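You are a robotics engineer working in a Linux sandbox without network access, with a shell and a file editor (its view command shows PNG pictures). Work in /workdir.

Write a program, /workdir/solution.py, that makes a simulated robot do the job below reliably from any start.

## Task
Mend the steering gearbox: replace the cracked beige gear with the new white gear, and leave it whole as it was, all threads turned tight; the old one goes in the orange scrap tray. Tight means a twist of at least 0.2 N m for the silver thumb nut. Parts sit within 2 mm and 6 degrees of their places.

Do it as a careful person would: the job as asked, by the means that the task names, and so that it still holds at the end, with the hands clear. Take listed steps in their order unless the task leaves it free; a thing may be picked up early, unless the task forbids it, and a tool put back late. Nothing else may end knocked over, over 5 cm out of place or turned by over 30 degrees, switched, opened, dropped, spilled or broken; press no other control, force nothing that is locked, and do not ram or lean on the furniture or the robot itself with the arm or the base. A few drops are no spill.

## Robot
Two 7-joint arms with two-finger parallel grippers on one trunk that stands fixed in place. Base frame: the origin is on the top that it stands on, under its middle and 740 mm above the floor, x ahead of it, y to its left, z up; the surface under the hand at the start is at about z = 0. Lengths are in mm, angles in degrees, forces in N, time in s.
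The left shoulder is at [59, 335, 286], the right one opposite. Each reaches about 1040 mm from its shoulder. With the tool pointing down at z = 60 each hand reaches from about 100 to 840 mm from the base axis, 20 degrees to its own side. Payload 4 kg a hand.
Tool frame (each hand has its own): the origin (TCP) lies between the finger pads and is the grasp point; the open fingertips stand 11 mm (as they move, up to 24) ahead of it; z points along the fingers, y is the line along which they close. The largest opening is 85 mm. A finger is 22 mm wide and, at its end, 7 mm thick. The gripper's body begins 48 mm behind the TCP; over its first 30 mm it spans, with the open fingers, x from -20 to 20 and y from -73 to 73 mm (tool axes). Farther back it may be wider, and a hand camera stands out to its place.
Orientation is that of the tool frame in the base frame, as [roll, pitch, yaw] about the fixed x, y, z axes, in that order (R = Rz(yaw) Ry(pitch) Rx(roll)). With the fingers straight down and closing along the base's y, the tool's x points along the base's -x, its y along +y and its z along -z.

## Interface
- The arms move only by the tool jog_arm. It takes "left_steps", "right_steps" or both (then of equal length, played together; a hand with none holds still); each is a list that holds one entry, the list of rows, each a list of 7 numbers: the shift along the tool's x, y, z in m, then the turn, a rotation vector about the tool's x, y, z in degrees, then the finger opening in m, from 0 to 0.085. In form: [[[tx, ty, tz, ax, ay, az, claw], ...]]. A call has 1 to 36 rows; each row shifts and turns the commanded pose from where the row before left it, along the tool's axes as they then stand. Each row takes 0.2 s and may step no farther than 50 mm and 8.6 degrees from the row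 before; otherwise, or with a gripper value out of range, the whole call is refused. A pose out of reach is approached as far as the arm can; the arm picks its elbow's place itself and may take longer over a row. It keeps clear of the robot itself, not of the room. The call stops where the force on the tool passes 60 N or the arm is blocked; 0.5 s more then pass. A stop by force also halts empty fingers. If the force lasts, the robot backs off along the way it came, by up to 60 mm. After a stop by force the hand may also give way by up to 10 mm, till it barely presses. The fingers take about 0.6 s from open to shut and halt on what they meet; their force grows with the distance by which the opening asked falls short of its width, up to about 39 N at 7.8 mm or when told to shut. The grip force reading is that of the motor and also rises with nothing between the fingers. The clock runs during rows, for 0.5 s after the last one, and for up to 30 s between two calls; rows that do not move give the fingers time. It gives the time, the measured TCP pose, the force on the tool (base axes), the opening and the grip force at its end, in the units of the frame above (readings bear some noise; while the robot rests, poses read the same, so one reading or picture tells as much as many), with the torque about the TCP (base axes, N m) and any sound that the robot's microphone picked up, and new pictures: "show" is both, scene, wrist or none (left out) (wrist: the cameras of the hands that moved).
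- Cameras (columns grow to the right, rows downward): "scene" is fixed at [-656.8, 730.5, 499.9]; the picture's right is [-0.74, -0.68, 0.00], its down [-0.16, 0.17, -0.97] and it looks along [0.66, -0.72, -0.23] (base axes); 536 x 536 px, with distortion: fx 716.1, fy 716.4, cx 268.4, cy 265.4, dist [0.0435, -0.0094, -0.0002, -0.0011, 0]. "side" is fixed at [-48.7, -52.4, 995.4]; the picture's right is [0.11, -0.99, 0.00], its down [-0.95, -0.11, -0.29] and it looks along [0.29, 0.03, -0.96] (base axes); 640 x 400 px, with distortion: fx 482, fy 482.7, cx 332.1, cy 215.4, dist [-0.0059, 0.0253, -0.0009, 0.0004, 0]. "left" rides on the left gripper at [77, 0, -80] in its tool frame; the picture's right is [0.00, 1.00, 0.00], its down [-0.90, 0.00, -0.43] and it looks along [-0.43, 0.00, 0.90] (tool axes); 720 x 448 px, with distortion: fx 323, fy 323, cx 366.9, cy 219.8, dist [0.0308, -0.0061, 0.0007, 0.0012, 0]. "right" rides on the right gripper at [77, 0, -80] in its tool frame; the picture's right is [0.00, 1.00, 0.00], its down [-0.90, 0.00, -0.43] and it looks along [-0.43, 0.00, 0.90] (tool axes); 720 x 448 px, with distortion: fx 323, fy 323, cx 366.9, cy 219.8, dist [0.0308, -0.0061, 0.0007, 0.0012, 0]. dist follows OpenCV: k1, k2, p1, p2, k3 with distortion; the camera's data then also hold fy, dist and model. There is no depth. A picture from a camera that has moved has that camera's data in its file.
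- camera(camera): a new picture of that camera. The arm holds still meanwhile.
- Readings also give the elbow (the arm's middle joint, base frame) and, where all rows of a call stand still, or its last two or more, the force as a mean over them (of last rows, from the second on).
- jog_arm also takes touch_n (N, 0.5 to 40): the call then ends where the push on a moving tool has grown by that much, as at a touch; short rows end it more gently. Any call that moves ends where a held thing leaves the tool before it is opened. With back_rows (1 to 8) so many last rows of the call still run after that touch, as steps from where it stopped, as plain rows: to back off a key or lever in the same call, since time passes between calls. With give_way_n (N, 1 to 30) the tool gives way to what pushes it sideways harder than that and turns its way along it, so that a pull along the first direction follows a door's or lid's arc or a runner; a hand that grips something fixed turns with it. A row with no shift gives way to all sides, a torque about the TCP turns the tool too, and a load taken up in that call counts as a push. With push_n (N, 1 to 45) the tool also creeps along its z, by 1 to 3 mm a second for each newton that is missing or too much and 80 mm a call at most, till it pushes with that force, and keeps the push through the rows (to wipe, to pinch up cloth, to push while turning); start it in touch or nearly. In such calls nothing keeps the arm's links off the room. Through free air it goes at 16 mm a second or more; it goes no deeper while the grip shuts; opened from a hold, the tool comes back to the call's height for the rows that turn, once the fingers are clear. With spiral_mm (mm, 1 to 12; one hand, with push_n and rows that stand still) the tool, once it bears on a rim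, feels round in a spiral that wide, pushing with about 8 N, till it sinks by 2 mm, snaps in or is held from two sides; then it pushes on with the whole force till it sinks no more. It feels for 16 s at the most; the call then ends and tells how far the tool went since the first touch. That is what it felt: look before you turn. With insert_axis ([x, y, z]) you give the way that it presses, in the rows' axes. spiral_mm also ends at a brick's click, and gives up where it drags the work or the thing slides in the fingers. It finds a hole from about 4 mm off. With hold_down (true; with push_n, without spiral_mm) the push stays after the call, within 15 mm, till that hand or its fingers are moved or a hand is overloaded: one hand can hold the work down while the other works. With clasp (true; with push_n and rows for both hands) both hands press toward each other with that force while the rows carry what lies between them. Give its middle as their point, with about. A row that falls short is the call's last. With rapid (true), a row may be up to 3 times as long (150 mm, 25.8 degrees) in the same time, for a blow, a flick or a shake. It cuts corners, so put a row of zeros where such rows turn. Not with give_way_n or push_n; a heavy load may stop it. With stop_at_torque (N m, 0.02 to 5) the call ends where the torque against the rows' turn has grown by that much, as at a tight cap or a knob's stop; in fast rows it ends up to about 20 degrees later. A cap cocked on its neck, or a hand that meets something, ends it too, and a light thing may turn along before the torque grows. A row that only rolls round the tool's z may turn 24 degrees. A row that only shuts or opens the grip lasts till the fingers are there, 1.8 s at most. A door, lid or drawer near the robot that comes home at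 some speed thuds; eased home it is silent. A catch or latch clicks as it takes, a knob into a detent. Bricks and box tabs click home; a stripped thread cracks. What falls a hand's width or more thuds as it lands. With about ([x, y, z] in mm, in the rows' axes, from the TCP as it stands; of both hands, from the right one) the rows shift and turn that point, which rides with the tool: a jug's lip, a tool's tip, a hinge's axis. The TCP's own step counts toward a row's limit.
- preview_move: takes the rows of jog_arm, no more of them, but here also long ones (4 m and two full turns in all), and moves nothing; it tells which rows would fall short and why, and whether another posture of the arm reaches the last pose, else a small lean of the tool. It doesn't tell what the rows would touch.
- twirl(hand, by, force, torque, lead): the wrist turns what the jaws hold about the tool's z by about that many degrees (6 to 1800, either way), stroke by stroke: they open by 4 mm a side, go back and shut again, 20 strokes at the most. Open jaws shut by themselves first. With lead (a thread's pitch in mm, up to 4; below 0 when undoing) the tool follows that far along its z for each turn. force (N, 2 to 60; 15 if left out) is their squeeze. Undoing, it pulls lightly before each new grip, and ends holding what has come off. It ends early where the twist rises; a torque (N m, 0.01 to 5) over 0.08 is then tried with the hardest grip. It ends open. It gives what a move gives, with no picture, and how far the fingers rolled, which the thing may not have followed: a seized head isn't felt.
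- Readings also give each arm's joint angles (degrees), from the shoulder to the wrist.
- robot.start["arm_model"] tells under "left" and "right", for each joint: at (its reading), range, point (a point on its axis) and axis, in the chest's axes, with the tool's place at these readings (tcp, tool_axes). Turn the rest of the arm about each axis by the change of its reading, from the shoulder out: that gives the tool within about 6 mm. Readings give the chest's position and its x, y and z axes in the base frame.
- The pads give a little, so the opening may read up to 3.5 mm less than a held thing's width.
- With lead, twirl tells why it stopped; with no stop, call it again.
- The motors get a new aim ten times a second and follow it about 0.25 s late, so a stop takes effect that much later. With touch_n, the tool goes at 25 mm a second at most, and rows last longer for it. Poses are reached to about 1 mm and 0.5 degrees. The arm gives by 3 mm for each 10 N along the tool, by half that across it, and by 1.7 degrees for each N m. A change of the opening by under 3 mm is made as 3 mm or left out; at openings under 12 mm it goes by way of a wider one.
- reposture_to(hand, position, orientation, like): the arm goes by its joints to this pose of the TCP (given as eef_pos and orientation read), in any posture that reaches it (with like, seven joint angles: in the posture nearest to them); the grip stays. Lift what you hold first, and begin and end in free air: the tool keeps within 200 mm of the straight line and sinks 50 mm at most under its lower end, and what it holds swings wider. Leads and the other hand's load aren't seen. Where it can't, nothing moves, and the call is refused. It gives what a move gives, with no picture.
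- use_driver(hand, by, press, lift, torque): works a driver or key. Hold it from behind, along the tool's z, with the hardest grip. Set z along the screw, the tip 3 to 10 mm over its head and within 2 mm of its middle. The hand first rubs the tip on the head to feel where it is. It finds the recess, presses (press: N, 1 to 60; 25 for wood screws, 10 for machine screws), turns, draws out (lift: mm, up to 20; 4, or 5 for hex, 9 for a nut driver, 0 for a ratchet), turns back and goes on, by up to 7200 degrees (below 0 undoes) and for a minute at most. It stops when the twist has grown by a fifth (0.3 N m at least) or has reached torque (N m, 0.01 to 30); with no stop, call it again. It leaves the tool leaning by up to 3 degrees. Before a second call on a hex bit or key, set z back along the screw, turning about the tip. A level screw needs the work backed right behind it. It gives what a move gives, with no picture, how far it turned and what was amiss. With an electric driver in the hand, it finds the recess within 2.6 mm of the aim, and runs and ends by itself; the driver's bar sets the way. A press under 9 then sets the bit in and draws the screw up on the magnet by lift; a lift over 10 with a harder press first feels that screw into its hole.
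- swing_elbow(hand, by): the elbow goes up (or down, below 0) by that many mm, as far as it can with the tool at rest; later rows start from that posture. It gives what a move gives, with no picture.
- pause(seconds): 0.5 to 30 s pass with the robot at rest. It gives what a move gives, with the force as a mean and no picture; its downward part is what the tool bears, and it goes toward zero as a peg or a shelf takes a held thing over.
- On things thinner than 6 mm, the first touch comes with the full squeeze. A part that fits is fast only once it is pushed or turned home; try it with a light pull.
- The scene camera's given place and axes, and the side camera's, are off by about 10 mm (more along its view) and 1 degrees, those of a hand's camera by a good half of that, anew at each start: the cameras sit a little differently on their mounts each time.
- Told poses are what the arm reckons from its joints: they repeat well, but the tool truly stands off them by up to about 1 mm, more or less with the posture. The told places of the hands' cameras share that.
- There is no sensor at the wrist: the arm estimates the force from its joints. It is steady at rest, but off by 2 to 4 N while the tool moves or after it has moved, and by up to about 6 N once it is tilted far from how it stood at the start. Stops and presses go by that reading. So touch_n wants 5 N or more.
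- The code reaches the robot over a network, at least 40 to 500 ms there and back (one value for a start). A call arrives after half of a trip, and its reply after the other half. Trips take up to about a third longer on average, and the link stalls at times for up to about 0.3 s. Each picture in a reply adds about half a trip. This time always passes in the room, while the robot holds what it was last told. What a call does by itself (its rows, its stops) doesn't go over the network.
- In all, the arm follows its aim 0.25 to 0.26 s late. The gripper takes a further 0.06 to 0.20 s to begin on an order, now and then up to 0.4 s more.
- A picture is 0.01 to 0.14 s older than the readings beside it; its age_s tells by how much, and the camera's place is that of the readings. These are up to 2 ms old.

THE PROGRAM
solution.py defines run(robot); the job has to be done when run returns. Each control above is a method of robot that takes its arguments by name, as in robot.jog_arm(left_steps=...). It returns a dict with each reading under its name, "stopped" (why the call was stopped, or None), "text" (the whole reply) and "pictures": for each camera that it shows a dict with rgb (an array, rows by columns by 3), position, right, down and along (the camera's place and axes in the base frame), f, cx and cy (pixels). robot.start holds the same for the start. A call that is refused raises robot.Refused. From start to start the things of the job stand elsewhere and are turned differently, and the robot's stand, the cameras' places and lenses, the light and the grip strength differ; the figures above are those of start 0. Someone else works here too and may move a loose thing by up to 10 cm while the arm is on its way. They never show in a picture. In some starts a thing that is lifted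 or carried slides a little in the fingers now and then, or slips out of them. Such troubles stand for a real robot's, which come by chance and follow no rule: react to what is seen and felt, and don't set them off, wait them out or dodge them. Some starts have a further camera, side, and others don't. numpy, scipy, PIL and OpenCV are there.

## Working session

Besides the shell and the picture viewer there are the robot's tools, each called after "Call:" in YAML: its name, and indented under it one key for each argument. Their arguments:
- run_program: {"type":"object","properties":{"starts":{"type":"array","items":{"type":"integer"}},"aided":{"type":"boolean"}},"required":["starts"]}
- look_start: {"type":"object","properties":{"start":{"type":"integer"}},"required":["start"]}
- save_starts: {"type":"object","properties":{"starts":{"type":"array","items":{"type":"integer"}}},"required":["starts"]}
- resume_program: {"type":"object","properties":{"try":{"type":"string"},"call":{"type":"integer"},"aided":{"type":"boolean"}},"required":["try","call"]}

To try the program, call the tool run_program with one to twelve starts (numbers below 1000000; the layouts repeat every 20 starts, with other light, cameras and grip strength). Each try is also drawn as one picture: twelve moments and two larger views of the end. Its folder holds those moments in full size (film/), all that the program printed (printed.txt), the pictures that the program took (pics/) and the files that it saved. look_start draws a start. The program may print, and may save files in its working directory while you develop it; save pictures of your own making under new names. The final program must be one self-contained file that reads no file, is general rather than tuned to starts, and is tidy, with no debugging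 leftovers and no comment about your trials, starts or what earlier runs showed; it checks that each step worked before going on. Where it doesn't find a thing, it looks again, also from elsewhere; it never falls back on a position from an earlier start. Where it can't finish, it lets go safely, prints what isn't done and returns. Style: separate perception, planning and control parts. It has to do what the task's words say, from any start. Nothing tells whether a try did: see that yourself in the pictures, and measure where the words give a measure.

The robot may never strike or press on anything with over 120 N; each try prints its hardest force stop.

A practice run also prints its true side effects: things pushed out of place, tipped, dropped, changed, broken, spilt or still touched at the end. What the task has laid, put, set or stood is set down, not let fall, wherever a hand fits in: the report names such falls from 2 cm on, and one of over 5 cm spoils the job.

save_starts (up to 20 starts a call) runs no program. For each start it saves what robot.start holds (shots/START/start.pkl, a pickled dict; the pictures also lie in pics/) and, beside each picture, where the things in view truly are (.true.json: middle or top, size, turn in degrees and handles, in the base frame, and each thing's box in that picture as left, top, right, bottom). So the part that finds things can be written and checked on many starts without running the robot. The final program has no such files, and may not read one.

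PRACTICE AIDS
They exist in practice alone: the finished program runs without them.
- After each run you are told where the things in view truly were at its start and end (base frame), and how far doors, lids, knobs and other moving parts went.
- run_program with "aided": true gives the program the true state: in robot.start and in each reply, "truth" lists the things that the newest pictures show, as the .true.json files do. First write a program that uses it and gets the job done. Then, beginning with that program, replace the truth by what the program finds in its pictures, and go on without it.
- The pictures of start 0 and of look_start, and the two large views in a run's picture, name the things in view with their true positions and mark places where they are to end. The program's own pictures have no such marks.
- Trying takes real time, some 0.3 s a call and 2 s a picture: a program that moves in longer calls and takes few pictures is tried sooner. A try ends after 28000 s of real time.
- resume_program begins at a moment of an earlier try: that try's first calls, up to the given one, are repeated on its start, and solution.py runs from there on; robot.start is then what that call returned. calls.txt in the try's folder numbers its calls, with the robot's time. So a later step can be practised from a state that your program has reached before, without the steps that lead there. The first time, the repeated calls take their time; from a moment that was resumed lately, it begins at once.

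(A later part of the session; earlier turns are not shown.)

Call:
run_program:
  starts: [0,3,1,18]
  aided: true

```text
start 0: the program ran to its end; ended at 2164 s after 1564 calls; force stops 0; side effects: none; picture: runs/008_start0/film.png
truly, at the start (base frame, mm): new white gear middle [186.0, 266.0, 10.0], turned 3.0 degrees; blue middle gear middle [200.0, -17.0, 76.0], turned -90.0 degrees; red output gear middle [200.0, -54.0, 93.0], turned -90.0 degrees; silver bridge plate middle [200.0, -15.0, 96.0], turned -90.0 degrees; silver thumb nut middle [168.0, 62.0, 108.0], turned -90.0 degrees; silver thumb nut middle [232.0, 62.0, 108.0], turned -90.0 degrees; silver thumb nut middle [200.0, -94.0, 108.0], turned -90.0 degrees; cracked beige gear middle [200.0, 21.0, 66.0], turned -90.0 degrees; scrap top [200.0, -290.0, 4.0], turned -90.0 degrees; gearbox leaflet middle [451.0, -83.0, 133.0], turned -82.0 degrees; motor pinion middle [200.0, 58.0, 61.0], turned to 0.0 degrees (shut 0.0, open 360.0); orange scrap tray middle [200.0, -290.0, 15.0], turned -90.0 degrees
truly, at the end (base frame, mm): new white gear middle [200.0, 21.0, 66.0], turned 63.0 degrees; blue middle gear middle [200.0, -16.0, 76.0], turned -88.0 degrees; red output gear middle [200.0, -54.0, 93.0], turned -88.0 degrees; silver bridge plate middle [200.0, -15.0, 96.0], turned -90.0 degrees; silver thumb nut middle [168.0, 62.0, 108.0], turned -4.0 degrees; silver thumb nut middle [232.0, 62.0, 108.0], turned 66.0 degrees; silver thumb nut middle [200.0, -94.0, 108.0], turned 113.0 degrees; cracked beige gear middle [200.0, -291.0, 14.0], turned -83.0 degrees; scrap top [200.0, -290.0, 4.0], turned -90.0 degrees
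truly, parts that move: motor pinion turns from 0 (shut) to 360 (open) degrees: 0 at the start, 0 to 0 on the way, 0 at the end
The gearbox is mended.

start 3: the program ran to its end; ended at 137 s after 68 calls; force stops 0; side effects: none; picture: runs/008_start3/film.png
truly, at the start (base frame, mm): new white gear middle [256.0, 215.0, 10.0], turned -92.0 degrees; blue middle gear middle [150.0, 133.0, 76.0], turned -90.0 degrees; red output gear middle [150.0, 96.0, 93.0], turned -90.0 degrees; silver bridge plate middle [150.0, 135.0, 96.0], turned -90.0 degrees; silver thumb nut middle [118.0, 212.0, 108.0], turned -90.0 degrees; silver thumb nut middle [182.0, 212.0, 108.0], turned -90.0 degrees; silver thumb nut middle [150.0, 56.0, 108.0], turned -90.0 degrees; cracked beige gear middle [150.0, 171.0, 66.0], turned -90.0 degrees; scrap top [150.0, -140.0, 4.0], turned -90.0 degrees; gearbox leaflet middle [471.0, 113.0, 133.0], turned -90.0 degrees; motor pinion middle [150.0, 208.0, 61.0], turned to 0.0 degrees (shut 0.0, open 360.0); orange scrap tray middle [150.0, -140.0, 15.0], turned -90.0 degrees
truly, at the end (base frame, mm): new white gear middle [256.0, 215.0, 10.0], turned -92.0 degrees; blue middle gear middle [150.0, 133.0, 76.0], turned -90.0 degrees; red output gear middle [150.0, 96.0, 93.0], turned -90.0 degrees; silver bridge plate middle [150.0, 135.0, 96.0], turned -90.0 degrees; silver thumb nut middle [118.0, 212.0, 108.0], turned -90.0 degrees; silver thumb nut middle [182.0, 212.0, 108.0], turned -90.0 degrees; silver thumb nut middle [150.0, 56.0, 108.0], turned -90.0 degrees; cracked beige gear middle [150.0, 171.0, 66.0], turned -90.0 degrees; scrap top [150.0, -140.0, 4.0], turned -90.0 degrees
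truly, parts that move: motor pinion turns from 0 (shut) to 360 (open) degrees: 0 at the start, 0 to 0 on the way, 0 at the end
Trying to take off the nut 1: the left hand did not get there: out of reach
Backing off: jog_arm was refused: 0.0952 is not a number from 0 to 0.085
Trying to take off the nut 1: jog_arm was refused: 0.0952 is not a number from 0 to 0.085
Backing off: jog_arm was refused: 0.0952 is not a number from 0 to 0.085
Trying to take off the nut 1: jog_arm was refused: 0.0952 is not a number from 0 to 0.085
Backing off: jog_arm was refused: 0.0952 is not a number from 0 to 0.085
Trying to take off the nut 1: jog_arm was refused: 0.0952 is not a number from 0 to 0.085
Backing off: jog_arm was refused: 0.0952 is not a number from 0 to 0.085
Trying to take off the nut 1: jog_arm was refused: 0.0952 is not a number from 0 to 0.085
Backing off: jog_arm was refused: 0.0952 is not a number from 0 to 0.085
Trying to move the hands clear: jog_arm was refused: 0.0952 is not a number from 0 to 0.085
Backing off: jog_arm was refused: 0.0952 is not a number from 0 to 0.085
Trying to move the hands clear: jog_arm was refused: 0.0952 is not a number from 0 to 0.085
Backing off: jog_arm was refused: 0.0952 is not a number from 0 to 0.085
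Trying to move the hands clear: jog_arm was refused: 0.0952 is not a number from 0 to 0.085
Backing off: jog_arm was refused: 0.0952 is not a number from 0 to 0.085
Trying to move the hands clear: jog_arm was refused: 0.0952 is not a number from 0 to 0.085
Backing off: jog_arm was refused: 0.0952 is not a number from 0 to 0.085
Trying to move the hands clear: jog_arm was refused: 0.0952 is not a number from 0 to 0.085
Backing off: jog_arm was refused: 0.0952 is not a number from 0 to 0.085
Not done: take off the nut 1; take off the nut 2; take off the nut 3; take off the bridge; take off the red gear; take off the blue gear; put the cracked gear in the tray; fit the new gear; fit the blue gear; fit the red gear; fit the bridge; screw nut 3 tight; screw nut 2 tight; screw nut 1 tight

start 1: the program ran to its end; ended at 1033 s after 469 calls; force stops 0; side effects: none; picture: runs/008_start1/film.png
truly, at the start (base frame, mm): new white gear middle [174.0, 288.0, 10.0], turned -167.0 degrees; blue middle gear middle [300.0, 283.0, 76.0], turned -90.0 degrees; red output gear middle [300.0, 246.0, 93.0], turned -90.0 degrees; silver bridge plate middle [300.0, 285.0, 96.0], turned -90.0 degrees; silver thumb nut middle [268.0, 362.0, 108.0], turned -90.0 degrees; silver thumb nut middle [332.0, 362.0, 108.0], turned -90.0 degrees; silver thumb nut middle [300.0, 206.0, 108.0], turned -90.0 degrees; cracked beige gear middle [300.0, 321.0, 66.0], turned -90.0 degrees; scrap top [300.0, 10.0, 4.0], turned -90.0 degrees; orange scrap tray middle [300.0, 10.0, 15.0], turned -90.0 degrees; gearbox leaflet middle [544.0, 190.0, 133.0], turned -95.0 degrees; motor pinion middle [300.0, 358.0, 61.0], turned to 0.0 degrees (shut 0.0, open 360.0); blue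 filament spool middle [640.0, -230.0, 28.0], turned 180.0 degrees
truly, at the end (base frame, mm): new white gear middle [300.0, 320.0, 66.0], turned -173.0 degrees; blue middle gear middle [300.0, 283.0, 76.0], turned -56.0 degrees; red output gear middle [300.0, 246.0, 93.0], turned -75.0 degrees; silver bridge plate middle [292.0, 544.0, 4.0], turned 31.0 degrees; silver thumb nut middle [361.0, 481.0, 8.0], turned 50.0 degrees; silver thumb nut middle [441.0, 501.0, 8.0], turned 42.0 degrees; silver thumb nut middle [181.0, -101.0, 8.0], turned -20.0 degrees; cracked beige gear middle [300.0, 11.0, 14.0], turned -112.0 degrees; scrap top [300.0, 10.0, 4.0], turned -90.0 degrees
truly, parts that move: motor pinion turns from 0 (shut) to 360 (open) degrees: 0 at the start, 0 to 0 on the way, 0 at the end
Trying to fit the blue gear: the fingers shut to 0.0 mm, not 25.7
Trying to fit the bridge: the left hand did not get there: stopped in row 4 (left hand): the held thing left the tool; the commanded pose is now the measured one
Trying to fit the bridge: no hand can get at the bridge
Trying to fit the bridge: no hand can get at the bridge
Trying to fit the bridge: no hand can get at the bridge
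Trying to fit the bridge: no hand can get at the bridge
Not done: fit the bridge; screw nut 3 tight; screw nut 2 tight; screw nut 1 tight

start 18: the program ran to its end; ended at 2298 s after 1505 calls; force stops 0; side effects: none; picture: runs/008_start18/film.png
truly, at the start (base frame, mm): new white gear middle [264.0, -81.0, 10.0], turned 173.0 degrees; blue middle gear middle [300.0, -317.0, 76.0], turned -90.0 degrees; red output gear middle [300.0, -354.0, 93.0], turned -90.0 degrees; silver bridge plate middle [300.0, -315.0, 96.0], turned -90.0 degrees; silver thumb nut middle [268.0, -238.0, 108.0], turned -90.0 degrees; silver thumb nut middle [332.0, -238.0, 108.0], turned -90.0 degrees; silver thumb nut middle [300.0, -394.0, 108.0], turned -90.0 degrees; cracked beige gear middle [300.0, -279.0, 66.0], turned -90.0 degrees; scrap top [300.0, -590.0, 4.0], turned -90.0 degrees; orange scrap tray middle [300.0, -590.0, 15.0], turned -90.0 degrees; gearbox leaflet middle [580.0, -326.0, 133.0], turned -108.0 degrees; motor pinion middle [300.0, -242.0, 61.0], turned to 0.0 degrees (shut 0.0, open 360.0)
truly, at the end (base frame, mm): new white gear middle [300.0, -279.0, 66.0], turned -145.0 degrees; blue middle gear middle [300.0, -317.0, 76.0], turned -81.0 degrees; red output gear middle [300.0, -354.0, 93.0], turned -81.0 degrees; silver bridge plate middle [300.0, -315.0, 96.0], turned -90.0 degrees; silver thumb nut middle [268.0, -238.0, 108.0], turned 95.0 degrees; silver thumb nut middle [332.0, -238.0, 108.0], turned 94.0 degrees; silver thumb nut middle [300.0, -394.0, 108.0], turned 128.0 degrees; cracked beige gear middle [299.0, -587.0, 14.0], turned -111.0 degrees; scrap top [300.0, -590.0, 4.0], turned -90.0 degrees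; orange scrap tray middle [300.0, -590.0, 15.0], turned -90.0 degrees
truly, parts that move: motor pinion turns from 0 (shut) to 360 (open) degrees: 0 at the start, 0 to 0 on the way, 0 at the end
Trying to screw nut 3 tight: the nut 3 has slid in the fingers
Trying to screw nut 3 tight: the nut 3 has slid in the fingers
Trying to move the hands clear: the right hand did not get there: out of reach
Trying to move the hands clear: the right hand did not get there: out of reach
Trying to move the hands clear: the right hand did not get there: out of reach
Trying to move the hands clear: the right hand did not get there: out of reach
Backing off: the right hand did not get there: out of reach
Trying to move the hands clear: the right hand did not get there: out of reach
Backing off: jog_arm was refused: 0.0852 is not a number from 0 to 0.085
Trying to move the hands clear: jog_arm was refused: 0.0852 is not a number from 0 to 0.085
Backing off: jog_arm was refused: 0.0852 is not a number from 0 to 0.085
Trying to move the hands clear: jog_arm was refused: 0.0852 is not a number from 0 to 0.085
Backing off: jog_arm was refused: 0.0852 is not a number from 0 to 0.085
Trying to move the hands clear: jog_arm was refused: 0.0852 is not a number from 0 to 0.085
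Backing off: jog_arm was refused: 0.0852 is not a number from 0 to 0.085
Trying to move the hands clear: jog_arm was refused: 0.0852 is not a number from 0 to 0.085
Backing off: jog_arm was refused: 0.0852 is not a number from 0 to 0.085
Trying to move the hands clear: jog_arm was refused: 0.0852 is not a number from 0 to 0.085
Backing off: jog_arm was refused: 0.0852 is not a number from 0 to 0.085
Not done:
```

```bash
cd /workdir; for s in 0 18 1; do echo "== $s"; grep -v '^#' runs/008_start$s/trace.txt | sed 's/np.float64//g; s/array//g; s/  */ /g' | tr '\n' '~' | sed 's/,~ /, /g' | tr '~' '\n' | cut -c1-190 | grep -v "^!!! Back\|move the hands"; done
```

```text
== 0
 pull 0.9 3.3
 in hand nut 1 0.73 [-1.98 0.22] 0.0 Hold(offset=([ 0. , 0. , -27.5]), yaw=(-11.899999999999991), lean=(-0.30000091382488603))
 pull 1.0 3.5
 in hand nut 2 0.64 [-1.54 0.17] 0.0 Hold(offset=([ 0. , 0. , -27.5]), yaw=(-5.900698133118539), lean=(0.20000243692451117))
 pull 1.2 3.7
 in hand nut 3 0.65 [-1.09 -0.06] 0.0 Hold(offset=([ 0. , 0. , -27.5]), yaw=(1.5), lean=(-0.1))
 in hand bridge 0.65 [0.12 0.18] 0.0 Hold(offset=([-15.14504132, 0. , -24.9 ]), yaw=(-0.03576172284735435), lean=(0.0))
 seat yaw red gear 90.31329439084482 0.754092607181697
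 in hand red gear 0.35 [0.3 0.26] 0.0 Hold(offset=([ -0.18789881, 0. , -40.7 ]), yaw=(10.413119857831006), lean=(0.0))
 seat yaw blue gear 76.47396480370094 0.7706075817771966
 in hand blue gear 0.56 [0.14 0.45] 0.0 Hold(offset=([ 0.16021457, 0. , -33.8 ]), yaw=(-8.426733329417573), lean=(0.0))
 seat yaw cracked gear 6.8304875324864724 0.7468524863174135
 in hand cracked gear 0.59 [ 0.61 -0.26] 0.0 Hold(offset=([ 0.29333261, 0. , -33.7 ]), yaw=(89.63048753248644), lean=(0.0))
 in tray 0.7274243
 pick new gear Grasp(hand='right', pose=([185.76969893, 266.09907526, 33.5 , 27.55307443, 0. ]), slant=0.0, cost=(19.579440770920105)) [-0.2 0.3 0. 0. 0. ] Place(foot=([185.57952753, 266.425
 in hand new gear 0.73 [-0.77 0. ] 0.0 Hold(offset=([ -0.09915691, 0. , -33.8 ]), yaw=(-24.668535186373283), lean=(0.0))
 in hand new gear 0.66 [-0.19 0.59] 0.0 Hold(offset=([ -0.09915691, 0. , -33.8 ]), yaw=(-24.668535186373283), lean=(0.0))
 slide new gear 0 0.0
 fitted new gear 61.93181388071766 -131.97954499776313 0.8231010657402631
 pick blue gear Grasp(hand='right', pose=([260.6183987 , 320.44810094, 33.5 , 72.09771292, 0. ]), slant=0.0, cost=(6.148531107479235)) [-0.4 -0.1 0. 0.1 0. ] Place(foot=([260.20008652, 320.3
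 in hand blue gear 0.62 [-0.11 0.21] 0.0 Hold(offset=([ 0.41244352, 0. , -33.6 ]), yaw=(-171.99484162413498), lean=(0.0))
 in hand blue gear 0.52 [ 0.87 -0.16] 0.0 Hold(offset=([ 0.41244352, 0. , -33.6 ]), yaw=(-171.99484162413498), lean=(0.0))
 slide blue gear 0 -0.1
 fitted blue gear -86.59553975725348 10.246758566285706 0.8343155987451683
 pick red gear Grasp(hand='right', pose=([ 360.17225068, -399.57001075, 41. , 27.64716572, 0. ]), slant=0.0, cost=(3.9379272875489617)) [ 0.1 -0.5 0. 0. 0. ] Place(foot=([ 360.27163487, -400
 in hand red gear 0.61 [-0.28 0.51] 0.0 Hold(offset=([ -0.16393776, 0. , -41.2 ]), yaw=(-29.603298258813865), lean=(0.0))
 in hand red gear 0.3 [-0.67 0.09] 0.0 Hold(offset=([ -0.16393776, 0. , -41.2 ]), yaw=(-29.603298258813865), lean=(0.0))
 slide red gear 0 -0.5
 fitted red gear 64.59635267409519 64.42117190227626 0.9052872583446347
 pick bridge Grasp(hand='right', pose=([ 312.13749673, -567.07330306, 24.8 , -30.05 , 0. ]), slant=0.0, cost=(5.5014363214947135)) [ 1.3 -0.1 0. 0.1 0. ] Place(foot=([ 300.39674378, -559.739
 in hand bridge 0.66 [-0.75 0.75] 0.15 Hold(offset=([-15.10214134, 0. , -24.8 ]), yaw=(359.6998254669862), lean=(0.0))
 in hand bridge 0.66 [-0.11 0.38] 0.0 Hold(offset=([-15.10214134, 0. , -24.8 ]), yaw=(359.6998254669862), lean=(0.0))
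 slide bridge 0 -0.2
 fitted bridge 0.5552421 [0.35225239 0.10402387 0. ] 0.45000000000001705
 pick nut 3 Grasp(hand='right', pose=([299.30868031, 239.65722125, 27.5 , 70. , 0. ]), slant=0.0, cost=(0.9274343844271868)) [ 0.2 -0.4 0. 0. 0. ] Place(foot=([299.51822391, 239.21699259, 0.
 in hand nut 3 0.67 [0.21 0.33] 0.0 Hold(offset=([ -0.1146073, 0. , -27.7 ]), yaw=(-70.0), lean=(0.0))
 in hand nut 3 0.44 [0.67 0.41] 0.0 Hold(offset=([ -0.1146073, 0. , -27.7 ]), yaw=(-70.0), lean=(0.0))
 slide nut 3 0 -0.3
 pull 13.2 0.0
 twists -0.21444492926723216 [-0.03 -0.01 0.07 0.05 0.08 -0.01 0.03 -0.09 -0.13 -0.18 -0.02]
 twists -0.3361033540808918 [ 0. -0.05 -0.04 0.05 0.09 0.1 0.04 0.04 0.01 -0.03 0.08]
 twists -0.4577690511211807 [ 0.03 0.03 0.02 -0. 0. 0.14 0.15 0.05 0.05 0. 0.05]
 twists -0.5647115563069626 [0.1 0.11 0.03 0.03 0.09 0.23 0.31 0.21 0.13]
 pick nut 2 Grasp(hand='right', pose=([259.83198506, 179.22949367, 27.5 , 120. , 0. ]), slant=0.0, cost=(3.533035008956368)) [ 0.6 -0.2 0. 0. 0. ] Place(foot=([260.41405196, 179.01554205, 0.
 in hand nut 2 0.47 [-0.54 0.51] 0.0 Hold(offset=([ 0.46593274, 0. , -28.2 ]), yaw=(-119.89999999999999), lean=(0.0))
 in hand nut 2 0.51 [-0.08 0.34] 0.0 Hold(offset=([ 0.46593274, 0. , -28.2 ]), yaw=(-119.89999999999999), lean=(0.0))
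 slide nut 2 0 -0.5
 pull 8.1 0.0
 twists -0.20860092997728716 [0.02 0.09 0.12 0.17 0.16 0.05 0.11 0.16 0.2 0.16 0.13]
 twists -0.5533226673176493 [-0.04 0.05 0. -0.01 -0. -0.03 0.06 0.04 -0.03 0.1 -0.09]
 twists -0.6952700206308883 [-0.03 -0.07 -0.01 -0. -0.04 -0.06 -0.11 0.1 0.02 0. 0.01]
 twists -0.856099475417361 [-0.04 -0.06 0.02 -0.01 0. -0. -0.13 -0.15 -0.11 0.08 -0.08]
 twists -0.9733129709165284 [0.04 0.14 0.16 0.2 0.16 0.18 0.12 0.25 0.34 0.28 0.29]
 pick nut 1 Grasp(hand='right', pose=([139.38958278, 179.23008276, 27.5 , 170. , 0. ]), slant=0.0, cost=(4.102418067284682)) [0.7 0.2 0. 0. 0. ] Place(foot=([140.06495616, 179.47029582, 0. ]
 in hand nut 1 0.48 [-0.62 0.85] 0.0 Hold(offset=([ 0.20895318, 0. , -27.9 ]), yaw=(-170.00104719701943), lean=(0.0))
 in hand nut 1 0.4 [-0.1 0.71] 0.0 Hold(offset=([ 0.20895318, 0. , -27.9 ]), yaw=(-170.00104719701943), lean=(0.0))
 slide nut 1 0 -0.5
 pull 6.1 0.0
 twists -0.21667587812833008 [ 0.22 0.2 0.21 0.14 0.12 0.04 -0.02 0.05 0.1 0.01 0.09]
 twists -0.3475033936044499 [ 0.06 0.03 0.12 0.17 0.12 0.06 0.16 -0.01 0.05 0.01 0.12]
 twists -1.0850053328453908 [0.06 0.12 0.12 0.19 0.24 0.15 0.07 0.16 0.15 0.21 0.04]
 twists -1.2380526465021569 [0.03 0.02 0.01 0.18 0.13 0.19 0.12 0.02 0.06 0.2 0.23]
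 twists -1.4044420202359873 [-0.02 -0.06 0.01 -0.02 0.02 0. -0.08 0.01 -0.06 -0.09 -0.11]
 twists -1.6783280002354057 [ 0.04 0.09 0.05 -0.07 0.12 0.26 0.17 0.05]
!!! The gearbox is mended.
== 18
 pull -0.1 3.5
 in hand nut 1 0.3 [-0.47 0.65] 0.0 Hold(offset=([ 0. , 0. , -27.5]), yaw=(36.70034906709094), lean=(0.10000121847524662))
 pull 1.0 3.6
 in hand nut 2 0.47 [-1.82 -0.05] 0.0 Hold(offset=([ 0. , 0. , -27.5]), yaw=(40.49965093450405), lean=(-0.20000060922741622))
 pull -0.3 3.5
 in hand nut 3 0.58 [-2.47 0.21] 0.0 Hold(offset=([ 0. , 0. , -27.5]), yaw=(76.00000000000001), lean=(0.10000030461695583))
 in hand bridge 0.45 [-0.14 0.2 ] -0.15 Hold(offset=([ 14.70406094, 0. , -24.8 ]), yaw=(179.70423865679425), lean=(0.0))
 seat yaw red gear 89.92104940872173 0.7921937247874655
 in hand red gear 0.35 [-0.28 -0.1 ] 0.0 Hold(offset=([-2.57418257e-02, 0.00000000e+00, -4.10000000e+01]), yaw=(9.721049408721726), lean=(0.0))
 seat yaw blue gear 172.0948508178987 0.8930032390512149
 in hand blue gear 0.55 [-0.07 0.04] 0.0 Hold(offset=([ -0.08995417, 0. , -33.6 ]), yaw=(89.79485081789869), lean=(0.0))
 seat yaw cracked gear 6.99006557315866 0.8009645547786268
 in hand cracked gear 0.55 [ 0.31 -0.03] 0.0 Hold(offset=([ 0.31348874, 0. , -33. ]), yaw=(-73.8095853613454), lean=(0.0))
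 in tray 0.7806568
 pick new gear Grasp(hand='right', pose=([263.97829428, -81.4736577 , 33.5 , 49.88140019, 0. ]), slant=0.0, cost=(0.43439580396300415)) [-0. 0.1 0. 0.2 0. ] Place(foot=([263.96054559, -81.36
 in hand new gear 0.73 [ 0.03 -0.14] 0.0 Hold(offset=([ -0.16834082, 0. , -33.3 ]), yaw=(122.37035034172128), lean=(0.0))
 in hand new gear 0.65 [0.03 0.25] 0.0 Hold(offset=([ -0.16834082, 0. , -33.3 ]), yaw=(122.37035034172128), lean=(0.0))
 slide new gear 0 0.2
 fitted new gear 214.5705248747351 -48.4997445650086 0.7948998921579241
 pick blue gear Grasp(hand='right', pose=([198.94601042, 240.20474226, 33.5 , 73.68962906, 0. ]), slant=0.0, cost=(0.8490659730399642)) [ 0.3 0.1 0. -0. 0. ] Place(foot=([199.22158973, 240.3
 in hand blue gear 0.66 [0.12 0.19] 0.0 Hold(offset=([ -0.26578365, 0. , -33.7 ]), yaw=(-171.94875038438707), lean=(0.0))
 in hand blue gear 0.51 [-0.08 0.18] 0.0 Hold(offset=([ -0.26578365, 0. , -33.7 ]), yaw=(-171.94875038438707), lean=(0.0))
 slide blue gear 0 0.2
 fitted blue gear -81.24892491740087 15.574855215687734 0.6442483961886032
 pick red gear Grasp(hand='right', pose=([120.5935391 , 139.60377487, 41. , 82.86497987, 0. ]), slant=0.0, cost=(0.3221346795092228)) [0.1 0.2 0. 0. 0. ] Place(foot=([120.65654552, 139.76735
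 in hand red gear 0.68 [-0.27 0.45] 0.0 Hold(offset=([ -0.33546335, 0. , -41.3 ]), yaw=(-79.88639743425796), lean=(0.0))
 in hand red gear 0.3 [0.63 0.01] 0.0 Hold(offset=([ -0.33546335, 0. , -41.3 ]), yaw=(-79.88639743425796), lean=(0.0))
 slide red gear 0 0.3
 fitted red gear 16.014649770736412 16.297176087134744 0.7779359141284884
 pick bridge Grasp(hand='right', pose=([291.73729968, 207.13115278, 24.8 , 59.85 , 0. ]), slant=0.0, cost=(1.6985172450217403)) [0.2 0.1 0. 0. 0. ] Place(foot=([299.42638907, 220.21605756, 0
 in hand bridge 0.53 [-0.38 -0.18] 0.0 Hold(offset=([ 15.60376747, 0. , -25. ]), yaw=(180.15000000000003), lean=(0.0))
 in hand bridge 0.43 [-1.11 0.12] -0.15 Hold(offset=([ 15.60376747, 0. , -25. ]), yaw=(180.15000000000003), lean=(0.0))
 slide bridge 0 0.4
 fitted bridge 0.55393577 [0.15960943 0.9806051 0. ] 1.4210854715202004e-14
 pick nut 3 Grasp(hand='right', pose=([ 159.94454661, -659.0280159 , 27.5 , -90. , 0. ]), slant=0.0, cost=(0.6838748947780919)) [0. 0.2 0. 0. 0. ] Place(foot=([ 159.95242726, -658.79870447, 
 in hand nut 3 0.54 [-0.24 -0.03] 0.0 Hold(offset=([ 0.29871062, 0. , -27.7 ]), yaw=(89.99860371674974), lean=(0.0))
 in hand nut 3 0.3 [ 0.03 -0.63] 0.0 Hold(offset=([ 0.29871062, 0. , -27.7 ]), yaw=(89.99860371674974), lean=(0.0))
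!!! Trying to screw nut 3 tight: the nut 3 has slid in the fingers
 pick nut 3 Grasp(hand='right', pose=([ 160.98660189, -660.85796656, 27.5 , -70. , 0. ]), slant=0.0, cost=(0.3130569835159082)) [-0.2 0.2 0. 0. 0. ] Place(foot=([ 160.80040943, -660.679862 ,
 in hand nut 3 0.48 [-1.01 0.13] 0.0 Hold(offset=([ 0.04098449, 0. , -27.5 ]), yaw=(70.00034906709092), lean=(0.0))
 in hand nut 3 0.29 [ 0.21 -0.06] 0.0 Hold(offset=([ 0.04098449, 0. , -27.5 ]), yaw=(70.00034906709092), lean=(0.0))
!!! Trying to screw nut 3 tight: the nut 3 has slid in the fingers
 pick nut 3 Grasp(hand='right', pose=([ 160.15267314, -659.64738692, 27.5 , -70. , 0. ]), slant=0.0, cost=(0.32001184315549497)) [0.2 0.1 0. 0. 0. ] Place(foot=([ 160.37394681, -659.5266444 
 in hand nut 3 0.46 [-0.59 0.38] 0.0 Hold(offset=([ -0.51302241, 0. , -26.9 ]), yaw=(69.9), lean=(0.0))
 in hand nut 3 0.3 [-0.4 0.18] 0.0 Hold(offset=([ -0.51302241, 0. , -26.9 ]), yaw=(69.9), lean=(0.0))
 slide nut 3 0 0.0
 pull 9.7 0.0
 twists -0.1827792322623872 [ 0.01 0.05 0.09 0.13 0.07 0.02 0.04 -0.1 -0.04 -0.04 -0.02]
 twists -0.3327748689724857 [ 0.08 -0.09 -0.14 -0. 0.06 0.12 0.09 -0.02 0.01 -0.01 0.05]
 twists -0.44999224306429664 [ 0.01 -0.04 -0.16 -0.06 0.1 0.1 0.01 0.03 -0.08 -0.11 0.01]
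 twists -0.5663898586924848 [ 0.11 0.18 0.02 -0.03 -0.01 -0.01 0.05 0.08 -0.01 0.04 -0. ]
 twists -0.9338796774065473 [0.02 0.11 0.08 0.04 0.09 0.17 0.11 0.34 0.21 0.16]
 pick nut 2 Grasp(hand='right', pose=([ 439.11858815, -658.6421941 , 27.5 , -40. , 0. ]), slant=0.0, cost=(4.788826454854604)) [ 0.1 -0.2 0. 0. 0. ] Place(foot=([ 439.26059858, -658.82862111
 in hand nut 2 0.61 [0.08 0.42] 0.0 Hold(offset=([ 1.4088872e-02, 0.0000000e+00, -2.7300000e+01]), yaw=(39.70104720499438), lean=(0.0))
 in hand nut 2 0.48 [0.18 0.13] 0.0 Hold(offset=([ 1.4088872e-02, 0.0000000e+00, -2.7300000e+01]), yaw=(39.70104720499438), lean=(0.0))
 slide nut 2 0 0.5
 pull 8.0 0.0
 twists -0.13472707037035495 [-0.02 -0.05 -0.13 0.02 -0.03 -0.12 -0.02 -0.06 0.01 0.04 0.23]
 twists -1.6141681210981103 [-0.06 -0.12 -0.15 -0.13 -0.24 -0.16 -0.12 -0.19 -0.12 -0.18 -0.24]
 twists -1.7988937370133924 [-0.05 0.09 -0.15 -0.19 -0.13 -0.08 -0.02 -0.19 -0.29 -0.21 -0.13]
 twists -1.8372241614867915 [ 0.26 0.33 -0.04]
 pick nut 1 Grasp(hand='right', pose=([199.94573267, 100.05543133, 27.5 , 100. , 0. ]), slant=0.0, cost=(2.7330159836430212)) [ 0.2 -0.4 0. 0. 0. ] Place(foot=([200.16241142, 99.61658198, 0.
 in hand nut 1 0.72 [-1.84 0.59] 0.0 Hold(offset=([ 0.12703092, 0. , -27.8 ]), yaw=(-99.99860374226967), lean=(0.0))
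 in hand nut 1 0.46 [-1.81 -0.31] 0.0 Hold(offset=([ 0.12703092, 0. , -27.8 ]), yaw=(-99.99860374226967), lean=(0.0))
 slide nut 1 0 -1.8
 pull 10.5 0.0
 twists -0.19500824184562338 [ 0.09 -0.07 0.08 -0.16 0.02 -0.02 -0.01 0.13 -0.04 0.24 0.17]
 twists -0.3061164440716942 [ 0.03 0.14 0.14 0.1 -0.09 0.05 0.04 0.05 0.06 0.1 0.01]
 twists -0.430282141107553 [ 0.08 0.15 -0.06 0.04 0.05 -0.03 0.06 0.23 0.08 0.06 0.14]
 twists -0.5580662214191252 [ 0.17 0.16 0.16 0.12 0.06 -0.08 0.15 0.19 0.15 0.26 0.23]
!!! Not done: 
== 1
 pull 0.5 3.8
 in hand nut 1 0.43 [-0.58 -0.02] 0.0 Hold(offset=([ 0. , 0. , -27.5]), yaw=(52.80157080350387), lean=(-0.10000121847524662))
 pull 0.4 3.3
 in hand nut 2 0.44 [-2.3 0.15] 0.0 Hold(offset=([ 0. , 0. , -27.5]), yaw=(56.700698133118536), lean=(0.20000060922741625))
 pull -0.4 3.3
 in hand nut 3 0.54 [-1.89 -0.12] 0.0 Hold(offset=([ 0. , 0. , -27.5]), yaw=(87.50000000000001), lean=(0.10000121847524662))
 in hand bridge 0.41 [-0.83 0.28] 0.6 Hold(offset=([ 14.77321278, 0. , -24.3 ]), yaw=(179.98598927389747), lean=(0.0))
 seat yaw red gear 90.21720397685067 0.7405584359568486
 in hand red gear 0.37 [ 0.61 -0.2 ] 0.0 Hold(offset=([ -0.14948239, 0. , -40.6 ]), yaw=(10.617203976850675), lean=(0.0))
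 seat yaw blue gear 173.10891292962873 0.7651961168158126
 in hand blue gear 0.57 [ 0.71 -0.23] 0.0 Hold(offset=([ -0.12164217, 0. , -34.3 ]), yaw=(89.90891292962871), lean=(0.0))
 seat yaw cracked gear -89.8656875763736 0.6806894180765763
 in hand cracked gear 0.64 [-0.34 -0.3 ] 0.0 Hold(offset=([ -0.13116482, 0. , -34.1 ]), yaw=(-171.76568757637358), lean=(0.0))
 in tray 0.8117034
 pick new gear Grasp(hand='right', pose=([173.37966437, 286.75251968, 34.52107764, -43.84679206, -6. ]), slant=0.0, cost=(87.20664356262887)) [ 1.4 -0.5 0. -1.4 0. ] Place(foot=([174.3078719
 in hand new gear 0.63 [-0.47 0.52] 0.0 Hold(offset=([ -0.45073206, 0. , -35. ]), yaw=(-24.616964991278905), lean=(-6.0))
 pick new gear Grasp(hand='left', pose=([180.43844086, 20.34381515, 33.5 , -16.61320269, 0. ]), slant=0.0, cost=(19.21389406180754)) [-0.7 1.9 0. -0.1 0. ] Place(foot=([179.7845902 , 22.2461
 in hand new gear 0.63 [-0.62 0.2 ] 0.0 Hold(offset=([ 0.38372609, 0. , -34. ]), yaw=(-89.8687677796222), lean=(0.0))
 in hand new gear 0.53 [-1.32 1.12] 0.0 Hold(offset=([ 0.38372609, 0. , -34. ]), yaw=(-89.8687677796222), lean=(0.0))
 slide new gear 0 -0.1
 fitted new gear -172.96772057462783 -172.8940491200214 0.7815266151637149
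 pick blue gear Grasp(hand='left', pose=([440.4867823 , 580.20128618, 33.5 , -36.63273876, 0. ]), slant=0.0, cost=(4.657190938852449)) [ 0.5 -0.2 0. -0.1 0. ] Place(foot=([440.99052004, 580.
!!! Trying to fit the blue gear: the fingers shut to 0.0 mm, not 25.7
 pick blue gear Grasp(hand='left', pose=([440.99052004, 580.04107567, 33.5 , -3.9642022 , 0. ]), slant=0.0, cost=(2.787062989785566)) [-28.6 52.2 0. -7.9 0. ] Place(foot=([412.42240814, 632.
 pick blue gear Grasp(hand='left', pose=([412.42240814, 632.19197681, 33.5 , 4.48182956, 0. ]), slant=0.0, cost=(11.561532407576177)) [ 0.2 -0.2 0. -1.3 0. ] Place(foot=([412.65242722, 632.0
 in hand blue gear 0.49 [ 0.24 -0.14] 0.0 Hold(offset=([ -0.15842303, 0. , -33.5 ]), yaw=(-139.32646772213096), lean=(0.0))
 in hand blue gear 0.6 [ 0.33 -0.01] 0.0 Hold(offset=([ -0.15842303, 0. , -33.5 ]), yaw=(-139.32646772213096), lean=(0.0))
 slide blue gear 0 -0.1
 fitted blue gear -54.82646772213096 -54.8071049513934 0.7272904706108039
 pick red gear Grasp(hand='left', pose=([240.36462016, 620.23854319, 41. , 64.51763741, 0. ]), slant=0.0, cost=(1.054303975541645)) [-0.1 -0.3 0. 0. 0. ] Place(foot=([240.22898595, 619.98234
 in hand red gear 0.56 [0.06 0.08] 0.0 Hold(offset=([ -0.08981383, 0. , -41.6 ]), yaw=(-59.956361433548764), lean=(0.0))
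 in hand red gear 0.36 [ 0.94 -0.23] 0.0 Hold(offset=([ -0.08981383, 0. , -41.6 ]), yaw=(-59.956361433548764), lean=(0.0))
 slide red gear 0 1.4
 fitted red gear 32.04381309946503 35.65487218416308 0.8326604860703839
 pick bridge Grasp(hand='left', pose=([288.92293158, 549.18438712, 24.8 , 45.05 , 0. ]), slant=0.0, cost=(1.9298136112897861)) [-0.3 -0.1 0. -0.1 0. ] Place(foot=([299.21676142, 559.67819271
 in hand bridge 0.47 [-0.58 -0.18] 0.3 Hold(offset=([ 14.77430045, 0. , -25. ]), yaw=(180.3), lean=(0.0))
!!! Trying to fit the bridge: the left hand did not get there: stopped in row 4 (left hand): the held thing left the tool; the commanded pose is now the measured one
!!! Trying to fit the bridge: no hand can get at the bridge
!!! Trying to fit the bridge: no hand can get at the bridge
!!! Trying to fit the bridge: no hand can get at the bridge
!!! Trying to fit the bridge: no hand can get at the bridge
!!! Not done: fit the bridge; screw nut 3 tight; screw nut 2 tight; screw nut 1 tight
```

```bash
cd /workdir; cut -c1-170 runs/008_start3/trace.txt | head -72; tail -42 runs/008_start18/trace.txt | cut -c1-150 | head -24
```

```text
#0 start {} 
#1 1 l n1  p[405.7,492.8,381.7] o[-0.1,0.0,179.9] F[0.3,0.6,-0.1] Tz-0.05 w85.2 q[7,10,40,84,-6,88,-147]  
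#2 reposture_to {'hand': 'left', 'position': [430.0, 480.0, 380.0], 'orientation': [180.0, 0.0, 0.0], 'like': [-22.06789956241022, 11.697832071425296, 0.0, 79.80882520237
#3 11 r n1  p[375.2,15.2,380.1] o[-0.1,0.0,179.9] F[-1.0,-0.3,0.3] Tz-0.04 w85.2 q[48,21,1,67,0,92,133]  
#4 reposture_to {'hand': 'right', 'position': [430.0, -480.0, 380.0], 'orientation': [180.0, 0.0, 0.0], 'like': [-22.06789956241022, 11.697832071425296, 0.0, 79.808825202
#5 camera {'camera': 'left'} 
#6 21 l n12  p[428.9,129.7,380.7] o[-0.1,0.0,-0.2] F[-0.6,1.7,2.1] Tz-0.22 w85.2 q[17,15,-16,76,4,90,-32]  
#7 camera {'camera': 'left'} 
#8 23 l n6  p[289.6,60.5,330.3] o[0.3,-0.4,0.2] F[1.7,0.8,2.2] Tz-0.14 w85.2 q[30,7,-23,95,3,78,-53]  
#9 camera {'camera': 'left'} 
#10 27 l n14  p[431.3,481.9,377.9] o[-0.3,0.0,-0.1] F[0.4,1.7,3.9] Tz-0.18 w85.2 q[-13,12,12,80,-3,88,25]  
#11 camera {'camera': 'right'} 
#12 30 r n12  p[429.5,-129.4,379.9] o[-0.1,0.0,0.4] F[-0.4,0.1,1.3] Tz0.04 w85.2 q[16,16,-18,76,5,90,-32]  
#13 camera {'camera': 'right'} 
#14 32 r n6  p[289.4,-60.2,329.9] o[0.0,-0.5,-0.1] F[-0.4,0.1,1.4] Tz-0.01 w85.2 q[28,7,-24,95,4,78,-54]  
#15 camera {'camera': 'right'} 
#16 42 r n33  p[-26.3,-740.0,334.1] o[-0.1,0.3,-101.6] F[0.7,0.4,1.6] Tz0.12 w85.2 q[-73,17,41,85,-11,83,12]  
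#17 47 l n19  p[-95.7,718.2,334.0] o[0.0,0.2,111.8] F[-1.9,1.6,2.4] Tz-0.2 w85.2 q[-73,20,56,85,-16,84,17]  
#18 49 l n1  p[-97.9,718.2,334.8] o[0.0,0.2,111.8] F[-0.6,0.4,1.6] Tz-0.31 w85.2 q[-73,20,56,85,-16,84,17]  
#19 50 r n1  p[-25.8,-741.1,334.0] o[-0.2,0.3,-101.5] F[1.1,0.4,1.8] Tz0.14 w85.2 q[-72,17,41,84,-11,83,12]  
#20 58 r n36  p[262.0,-0.8,333.1] o[0.0,-0.1,3.2] F[-0.2,-0.4,0.2] Tz0.01 w85.2 q[41,12,-22,89,5,80,-60]  
#21 60 r n8  p[160.2,191.5,212.8] o[0.0,-0.2,-31.9] F[-0.4,-0.7,1.2] Tz0.1 w85.2 q[70,36,-17,76,10,70,-119]  
#22 camera {'camera': 'right'} 
#23 62 r n8  p[180.4,92.0,260.0] o[0.1,-0.1,23.2] F[0.8,-0.5,2.3] Tz-0.06 w85.2 q[52,23,-32,90,13,70,-63]  
#24 camera {'camera': 'right'} 
#25 65 r n8  p[102.8,120.3,214.7] o[-0.1,0.3,78.2] F[-0.2,-0.3,1.0] Tz0.21 w85.2 q[56,32,-45,92,24,67,-28]  
#26 camera {'camera': 'right'} 
#27 68 r n8  p[112.5,92.5,260.4] o[-0.1,0.0,133.3] F[0.6,1.0,0.1] Tz-0.02 w85.2 q[43,31,-63,92,29,75,23]  
#28 camera {'camera': 'right'} 
#29 70 r n8  p[174.4,191.9,214.2] o[0.2,-0.4,-171.8] F[-0.8,-0.3,0.6] Tz0.03 w85.2 q[47,52,-68,74,46,84,78]  
#30 camera {'camera': 'right'} 
#31 81 r n36  p[333.0,-634.2,333.0] o[0.5,0.0,-29.8] F[-0.7,0.1,1.7] Tz-0.04 w85.2 q[-64,15,-21,85,5,81,14]  
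#32 85 r n12  p[-22.8,-740.9,331.9] o[0.1,0.1,-101.5] F[0.9,0.1,-0.4] Tz-0.04 w85.2 q[-99,15,4,84,-1,81,1]  
#33 93 l n36  p[244.4,131.8,223.1] o[-0.1,0.0,-146.8] F[1.4,0.9,0.3] Tz-0.04 w85.2 q[18,2,-30,122,2,57,98]  
#34 94 l n4  p[168.0,100.3,211.5] o[-0.2,-0.1,-175.4] F[1.2,-0.7,0.5] Tz-0.25 w85.2 q[26,2,-39,125,1,54,110]  
#35 camera {'camera': 'left'} 
#36 96 l n8  p[105.2,158.1,258.5] o[-0.1,-0.2,-120.0] F[0.0,1.0,0.1] Tz-0.2 w85.2 q[20,-20,-36,128,-13,70,70]  
#37 camera {'camera': 'left'} 
#38 99 l n8  p[185.5,170.7,214.7] o[0.0,0.3,-65.6] F[0.1,-0.9,1.4] Tz-0.05 w85.2 q[-1,-10,-44,131,-8,56,27]  
#39 camera {'camera': 'left'} 
#40 101 l n8  p[149.0,179.6,260.4] o[-0.2,-0.3,-10.5] F[-0.4,0.2,1.6] Tz-0.38 w85.2 q[-13,-27,-42,128,-19,74,-10]  
#41 camera {'camera': 'left'} 
#42 104 l n8  p[167.2,81.4,214.5] o[0.3,-0.1,44.6] F[1.2,1.9,2.4] Tz-0.27 w85.2 q[-47,-38,-74,122,-38,75,-55]  
#43 camera {'camera': 'left'} 
#44 111 l n6  p[258.3,215.8,189.9] o[0.0,0.2,44.3] F[-1.6,-2.4,1.5] Tz-0.23 w85.2 q[-73,-22,-78,131,-26,57,-34]  
#45 camera {'camera': 'left'} 
#46 127 l n12  p[190.7,-132.1,299.7] o[0.4,-0.3,4.5] F[-0.7,-0.7,-0.3] Tz-0.19 w85.2 q[-70,-41,-104,75,-39,92,-45]  
#47 camera {'camera': 'left'} 
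#48 134 l n36  p[351.6,608.9,331.4] o[-0.1,-0.2,59.3] F[0.6,-0.1,0.3] Tz-0.28 w85.2 q[-175,-36,-89,86,-36,94,24]  
#49 135 l n6  p[350.2,610.6,332.6] o[0.0,-0.1,59.8] F[0.9,-0.2,-0.1] Tz-0.25 w85.2 q[-176,-36,-89,86,-36,94,24]  
!!! Trying to take off the nut 1: the left hand did not get there: out of reach
!!! Backing off: jog_arm was refused: 0.0952 is not a number from 0 to 0.085
!!! Trying to take off the nut 1: jog_arm was refused: 0.0952 is not a number from 0 to 0.085
!!! Backing off: jog_arm was refused: 0.0952 is not a number from 0 to 0.085
!!! Trying to take off the nut 1: jog_arm was refused: 0.0952 is not a number from 0 to 0.085
!!! Backing off: jog_arm was refused: 0.0952 is not a number from 0 to 0.085
!!! Trying to take off the nut 1: jog_arm was refused: 0.0952 is not a number from 0 to 0.085
!!! Backing off: jog_arm was refused: 0.0952 is not a number from 0 to 0.085
!!! Trying to take off the nut 1: jog_arm was refused: 0.0952 is not a number from 0 to 0.085
!!! Backing off: jog_arm was refused: 0.0952 is not a number from 0 to 0.085
!!! Trying to move the hands clear: jog_arm was refused: 0.0952 is not a number from 0 to 0.085
!!! Backing off: jog_arm was refused: 0.0952 is not a number from 0 to 0.085
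!!! Trying to move the hands clear: jog_arm was refused: 0.0952 is not a number from 0 to 0.085
!!! Backing off: jog_arm was refused: 0.0952 is not a number from 0 to 0.085
!!! Trying to move the hands clear: jog_arm was refused: 0.0952 is not a number from 0 to 0.085
!!! Backing off: jog_arm was refused: 0.0952 is not a number from 0 to 0.085
!!! Trying to move the hands clear: jog_arm was refused: 0.0952 is not a number from 0 to 0.085
!!! Backing off: jog_arm was refused: 0.0952 is not a number from 0 to 0.085
!!! Trying to move the hands clear: jog_arm was refused: 0.0952 is not a number from 0 to 0.085
!!! Backing off: jog_arm was refused: 0.0952 is not a number from 0 to 0.085
!!! Not done: take off the nut 1; take off the nut 2; take off the nut 3; take off the bridge; take off the red gear; take off the blue gear; put the cracked gear in the 
#1440 2228 r n2  p[267.9,-238.8,126.8] o[0.2,-0.3,142.6] F[-2.4,1.3,3.1] Tz0.37 w24.9 q[-126,-11,-139,139,-13,34,140]  
#1445 2234 r n2  p[267.5,-238.5,126.8] o[0.2,-0.3,138.7] F[-1.9,1.6,2.7] Tz0.31 w24.9 q[-125,-11,-138,139,-13,34,137]  
#1450 2240 r n2  p[267.6,-238.6,126.8] o[0.1,-0.3,134.3] F[-1.7,-0.1,2.2] Tz0.2 w24.9 q[-124,-11,-137,139,-14,34,133]  
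#1455 2246 r n2  p[267.4,-238.4,126.8] o[0.1,-0.3,130.4] F[0.1,0.5,2.0] Tz0.18 w24.3 q[-124,-11,-136,139,-14,34,130]  
#1460 2252 r n2  p[267.4,-238.3,126.8] o[0.4,-0.1,126.5] F[0.6,-0.2,1.2] Tz0.19 w24.3 q[-122,-12,-135,138,-15,35,126]  
#1465 2258 r n2  p[267.4,-238.3,126.8] o[0.3,-0.1,122.7] F[-1.3,0.1,1.3] Tz0.38 w24.9 q[-121,-12,-134,138,-15,35,123]  
#1470 2264 r n2  p[267.4,-238.0,126.6] o[0.3,-0.2,118.8] F[-2.3,3.2,0.8] Tz0.38 w24.9 q[-121,-12,-132,138,-16,35,119]  
#1475 2270 r n2  p[267.6,-238.4,126.6] o[0.2,-0.1,114.5] F[-1.5,0.1,0.6] Tz0.39 w24.9 q[-120,-12,-131,138,-16,35,116]  
    twists -0.5580662214191252 [ 0.17  0.16  0.16  0.12  0.06 -0.08  0.15  0.19  0.15  0.26  0.23]
#1480 2275 r n1  p[267.6,-238.4,126.5] o[0.3,-0.1,114.0] F[-1.1,0.5,0.5] Tz0.13 w35.1 q[-119,-12,-131,138,-16,35,115]  
#1481 2277 r n3  p[268.1,-238.5,172.0] o[0.1,-0.1,114.0] F[-0.5,1.2,-0.2] Tz0.09 w35.1 q[-114,-3,-130,134,-4,45,100]  
#1482 2282 r n36  p[250.2,-608.1,268.0] o[-0.4,-0.1,-17.9] F[-2.0,1.4,3.5] Tz0.07 w35.1 q[-175,-26,-91,106,-27,75,73]  
!!! Trying to move the hands clear: the right hand did not get there: out of reach
#1483 2283 r n1  p[250.7,-608.7,267.8] o[-0.6,-0.6,-17.9] F[-2.6,0.6,3.9] Tz0.09 w45.2 q[-175,-26,-91,106,-28,74,74]  
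#1484 2284 r n4  p[250.4,-608.5,318.3] o[-0.2,-0.7,-17.8] F[-2.1,-1.1,2.6] Tz0.05 w45.2 q[-172,-23,-88,99,-24,82,70]  
#1485 2285 r n16  p[221.5,-618.1,320.2] o[0.2,-0.8,-25.9] F[-1.1,1.3,3.0] Tz-0.01 w45.2 q[-176,-24,-85,100,-25,83,68]  
!!! Trying to move the hands clear: the right hand did not get there: out of reach
#1486 2286 r n1  p[221.9,-617.9,320.1] o[0.2,-0.8,-25.9] F[-1.2,1.7,2.6] Tz-0.01 w55.3 q[-176,-24,-85,100,-25,83,68]  
#1487 2288 r n4  p[221.4,-617.1,370.3] o[-0.4,-0.8,-25.9] F[-0.7,1.6,1.7] Tz0.01 w55.3 q[-173,-22,-82,92,-22,91,65]  
#1488 2290 r n14  p[178.6,-628.5,365.4] o[-0.2,-1.0,-38.2] F[-2.1,1.8,0.3] Tz0.05 w55.3 q[-176,-13,-89,94,-13,86,50]  
!!! Trying to move the hands clear: the right hand did not get there: out of reach
#1489 2291 r n1  p[178.8,-628.5,365.4] o[-0.2,-0.9,-38.6] F[-2.1,1.5,0.3] Tz0.06 w65.2 q[-176,-13,-89,94,-13,86,49]  
#1490 2292 r n4  p[178.0,-628.0,416.1] o[-0.3,-1.0,-38.7] F[-2.1,0.1,2.5] Tz0.0 w65.2 q[-176,-12,-88,85,-12,95,48]  
#1491 2293 r n12  p[175.8,-629.8,415.7] o[-0.2,-1.4,-39.7] F[-2.8,0.6,1.5] Tz0.02 w65.2 q[-176,-10,-89,85,-11,94,46]  
```

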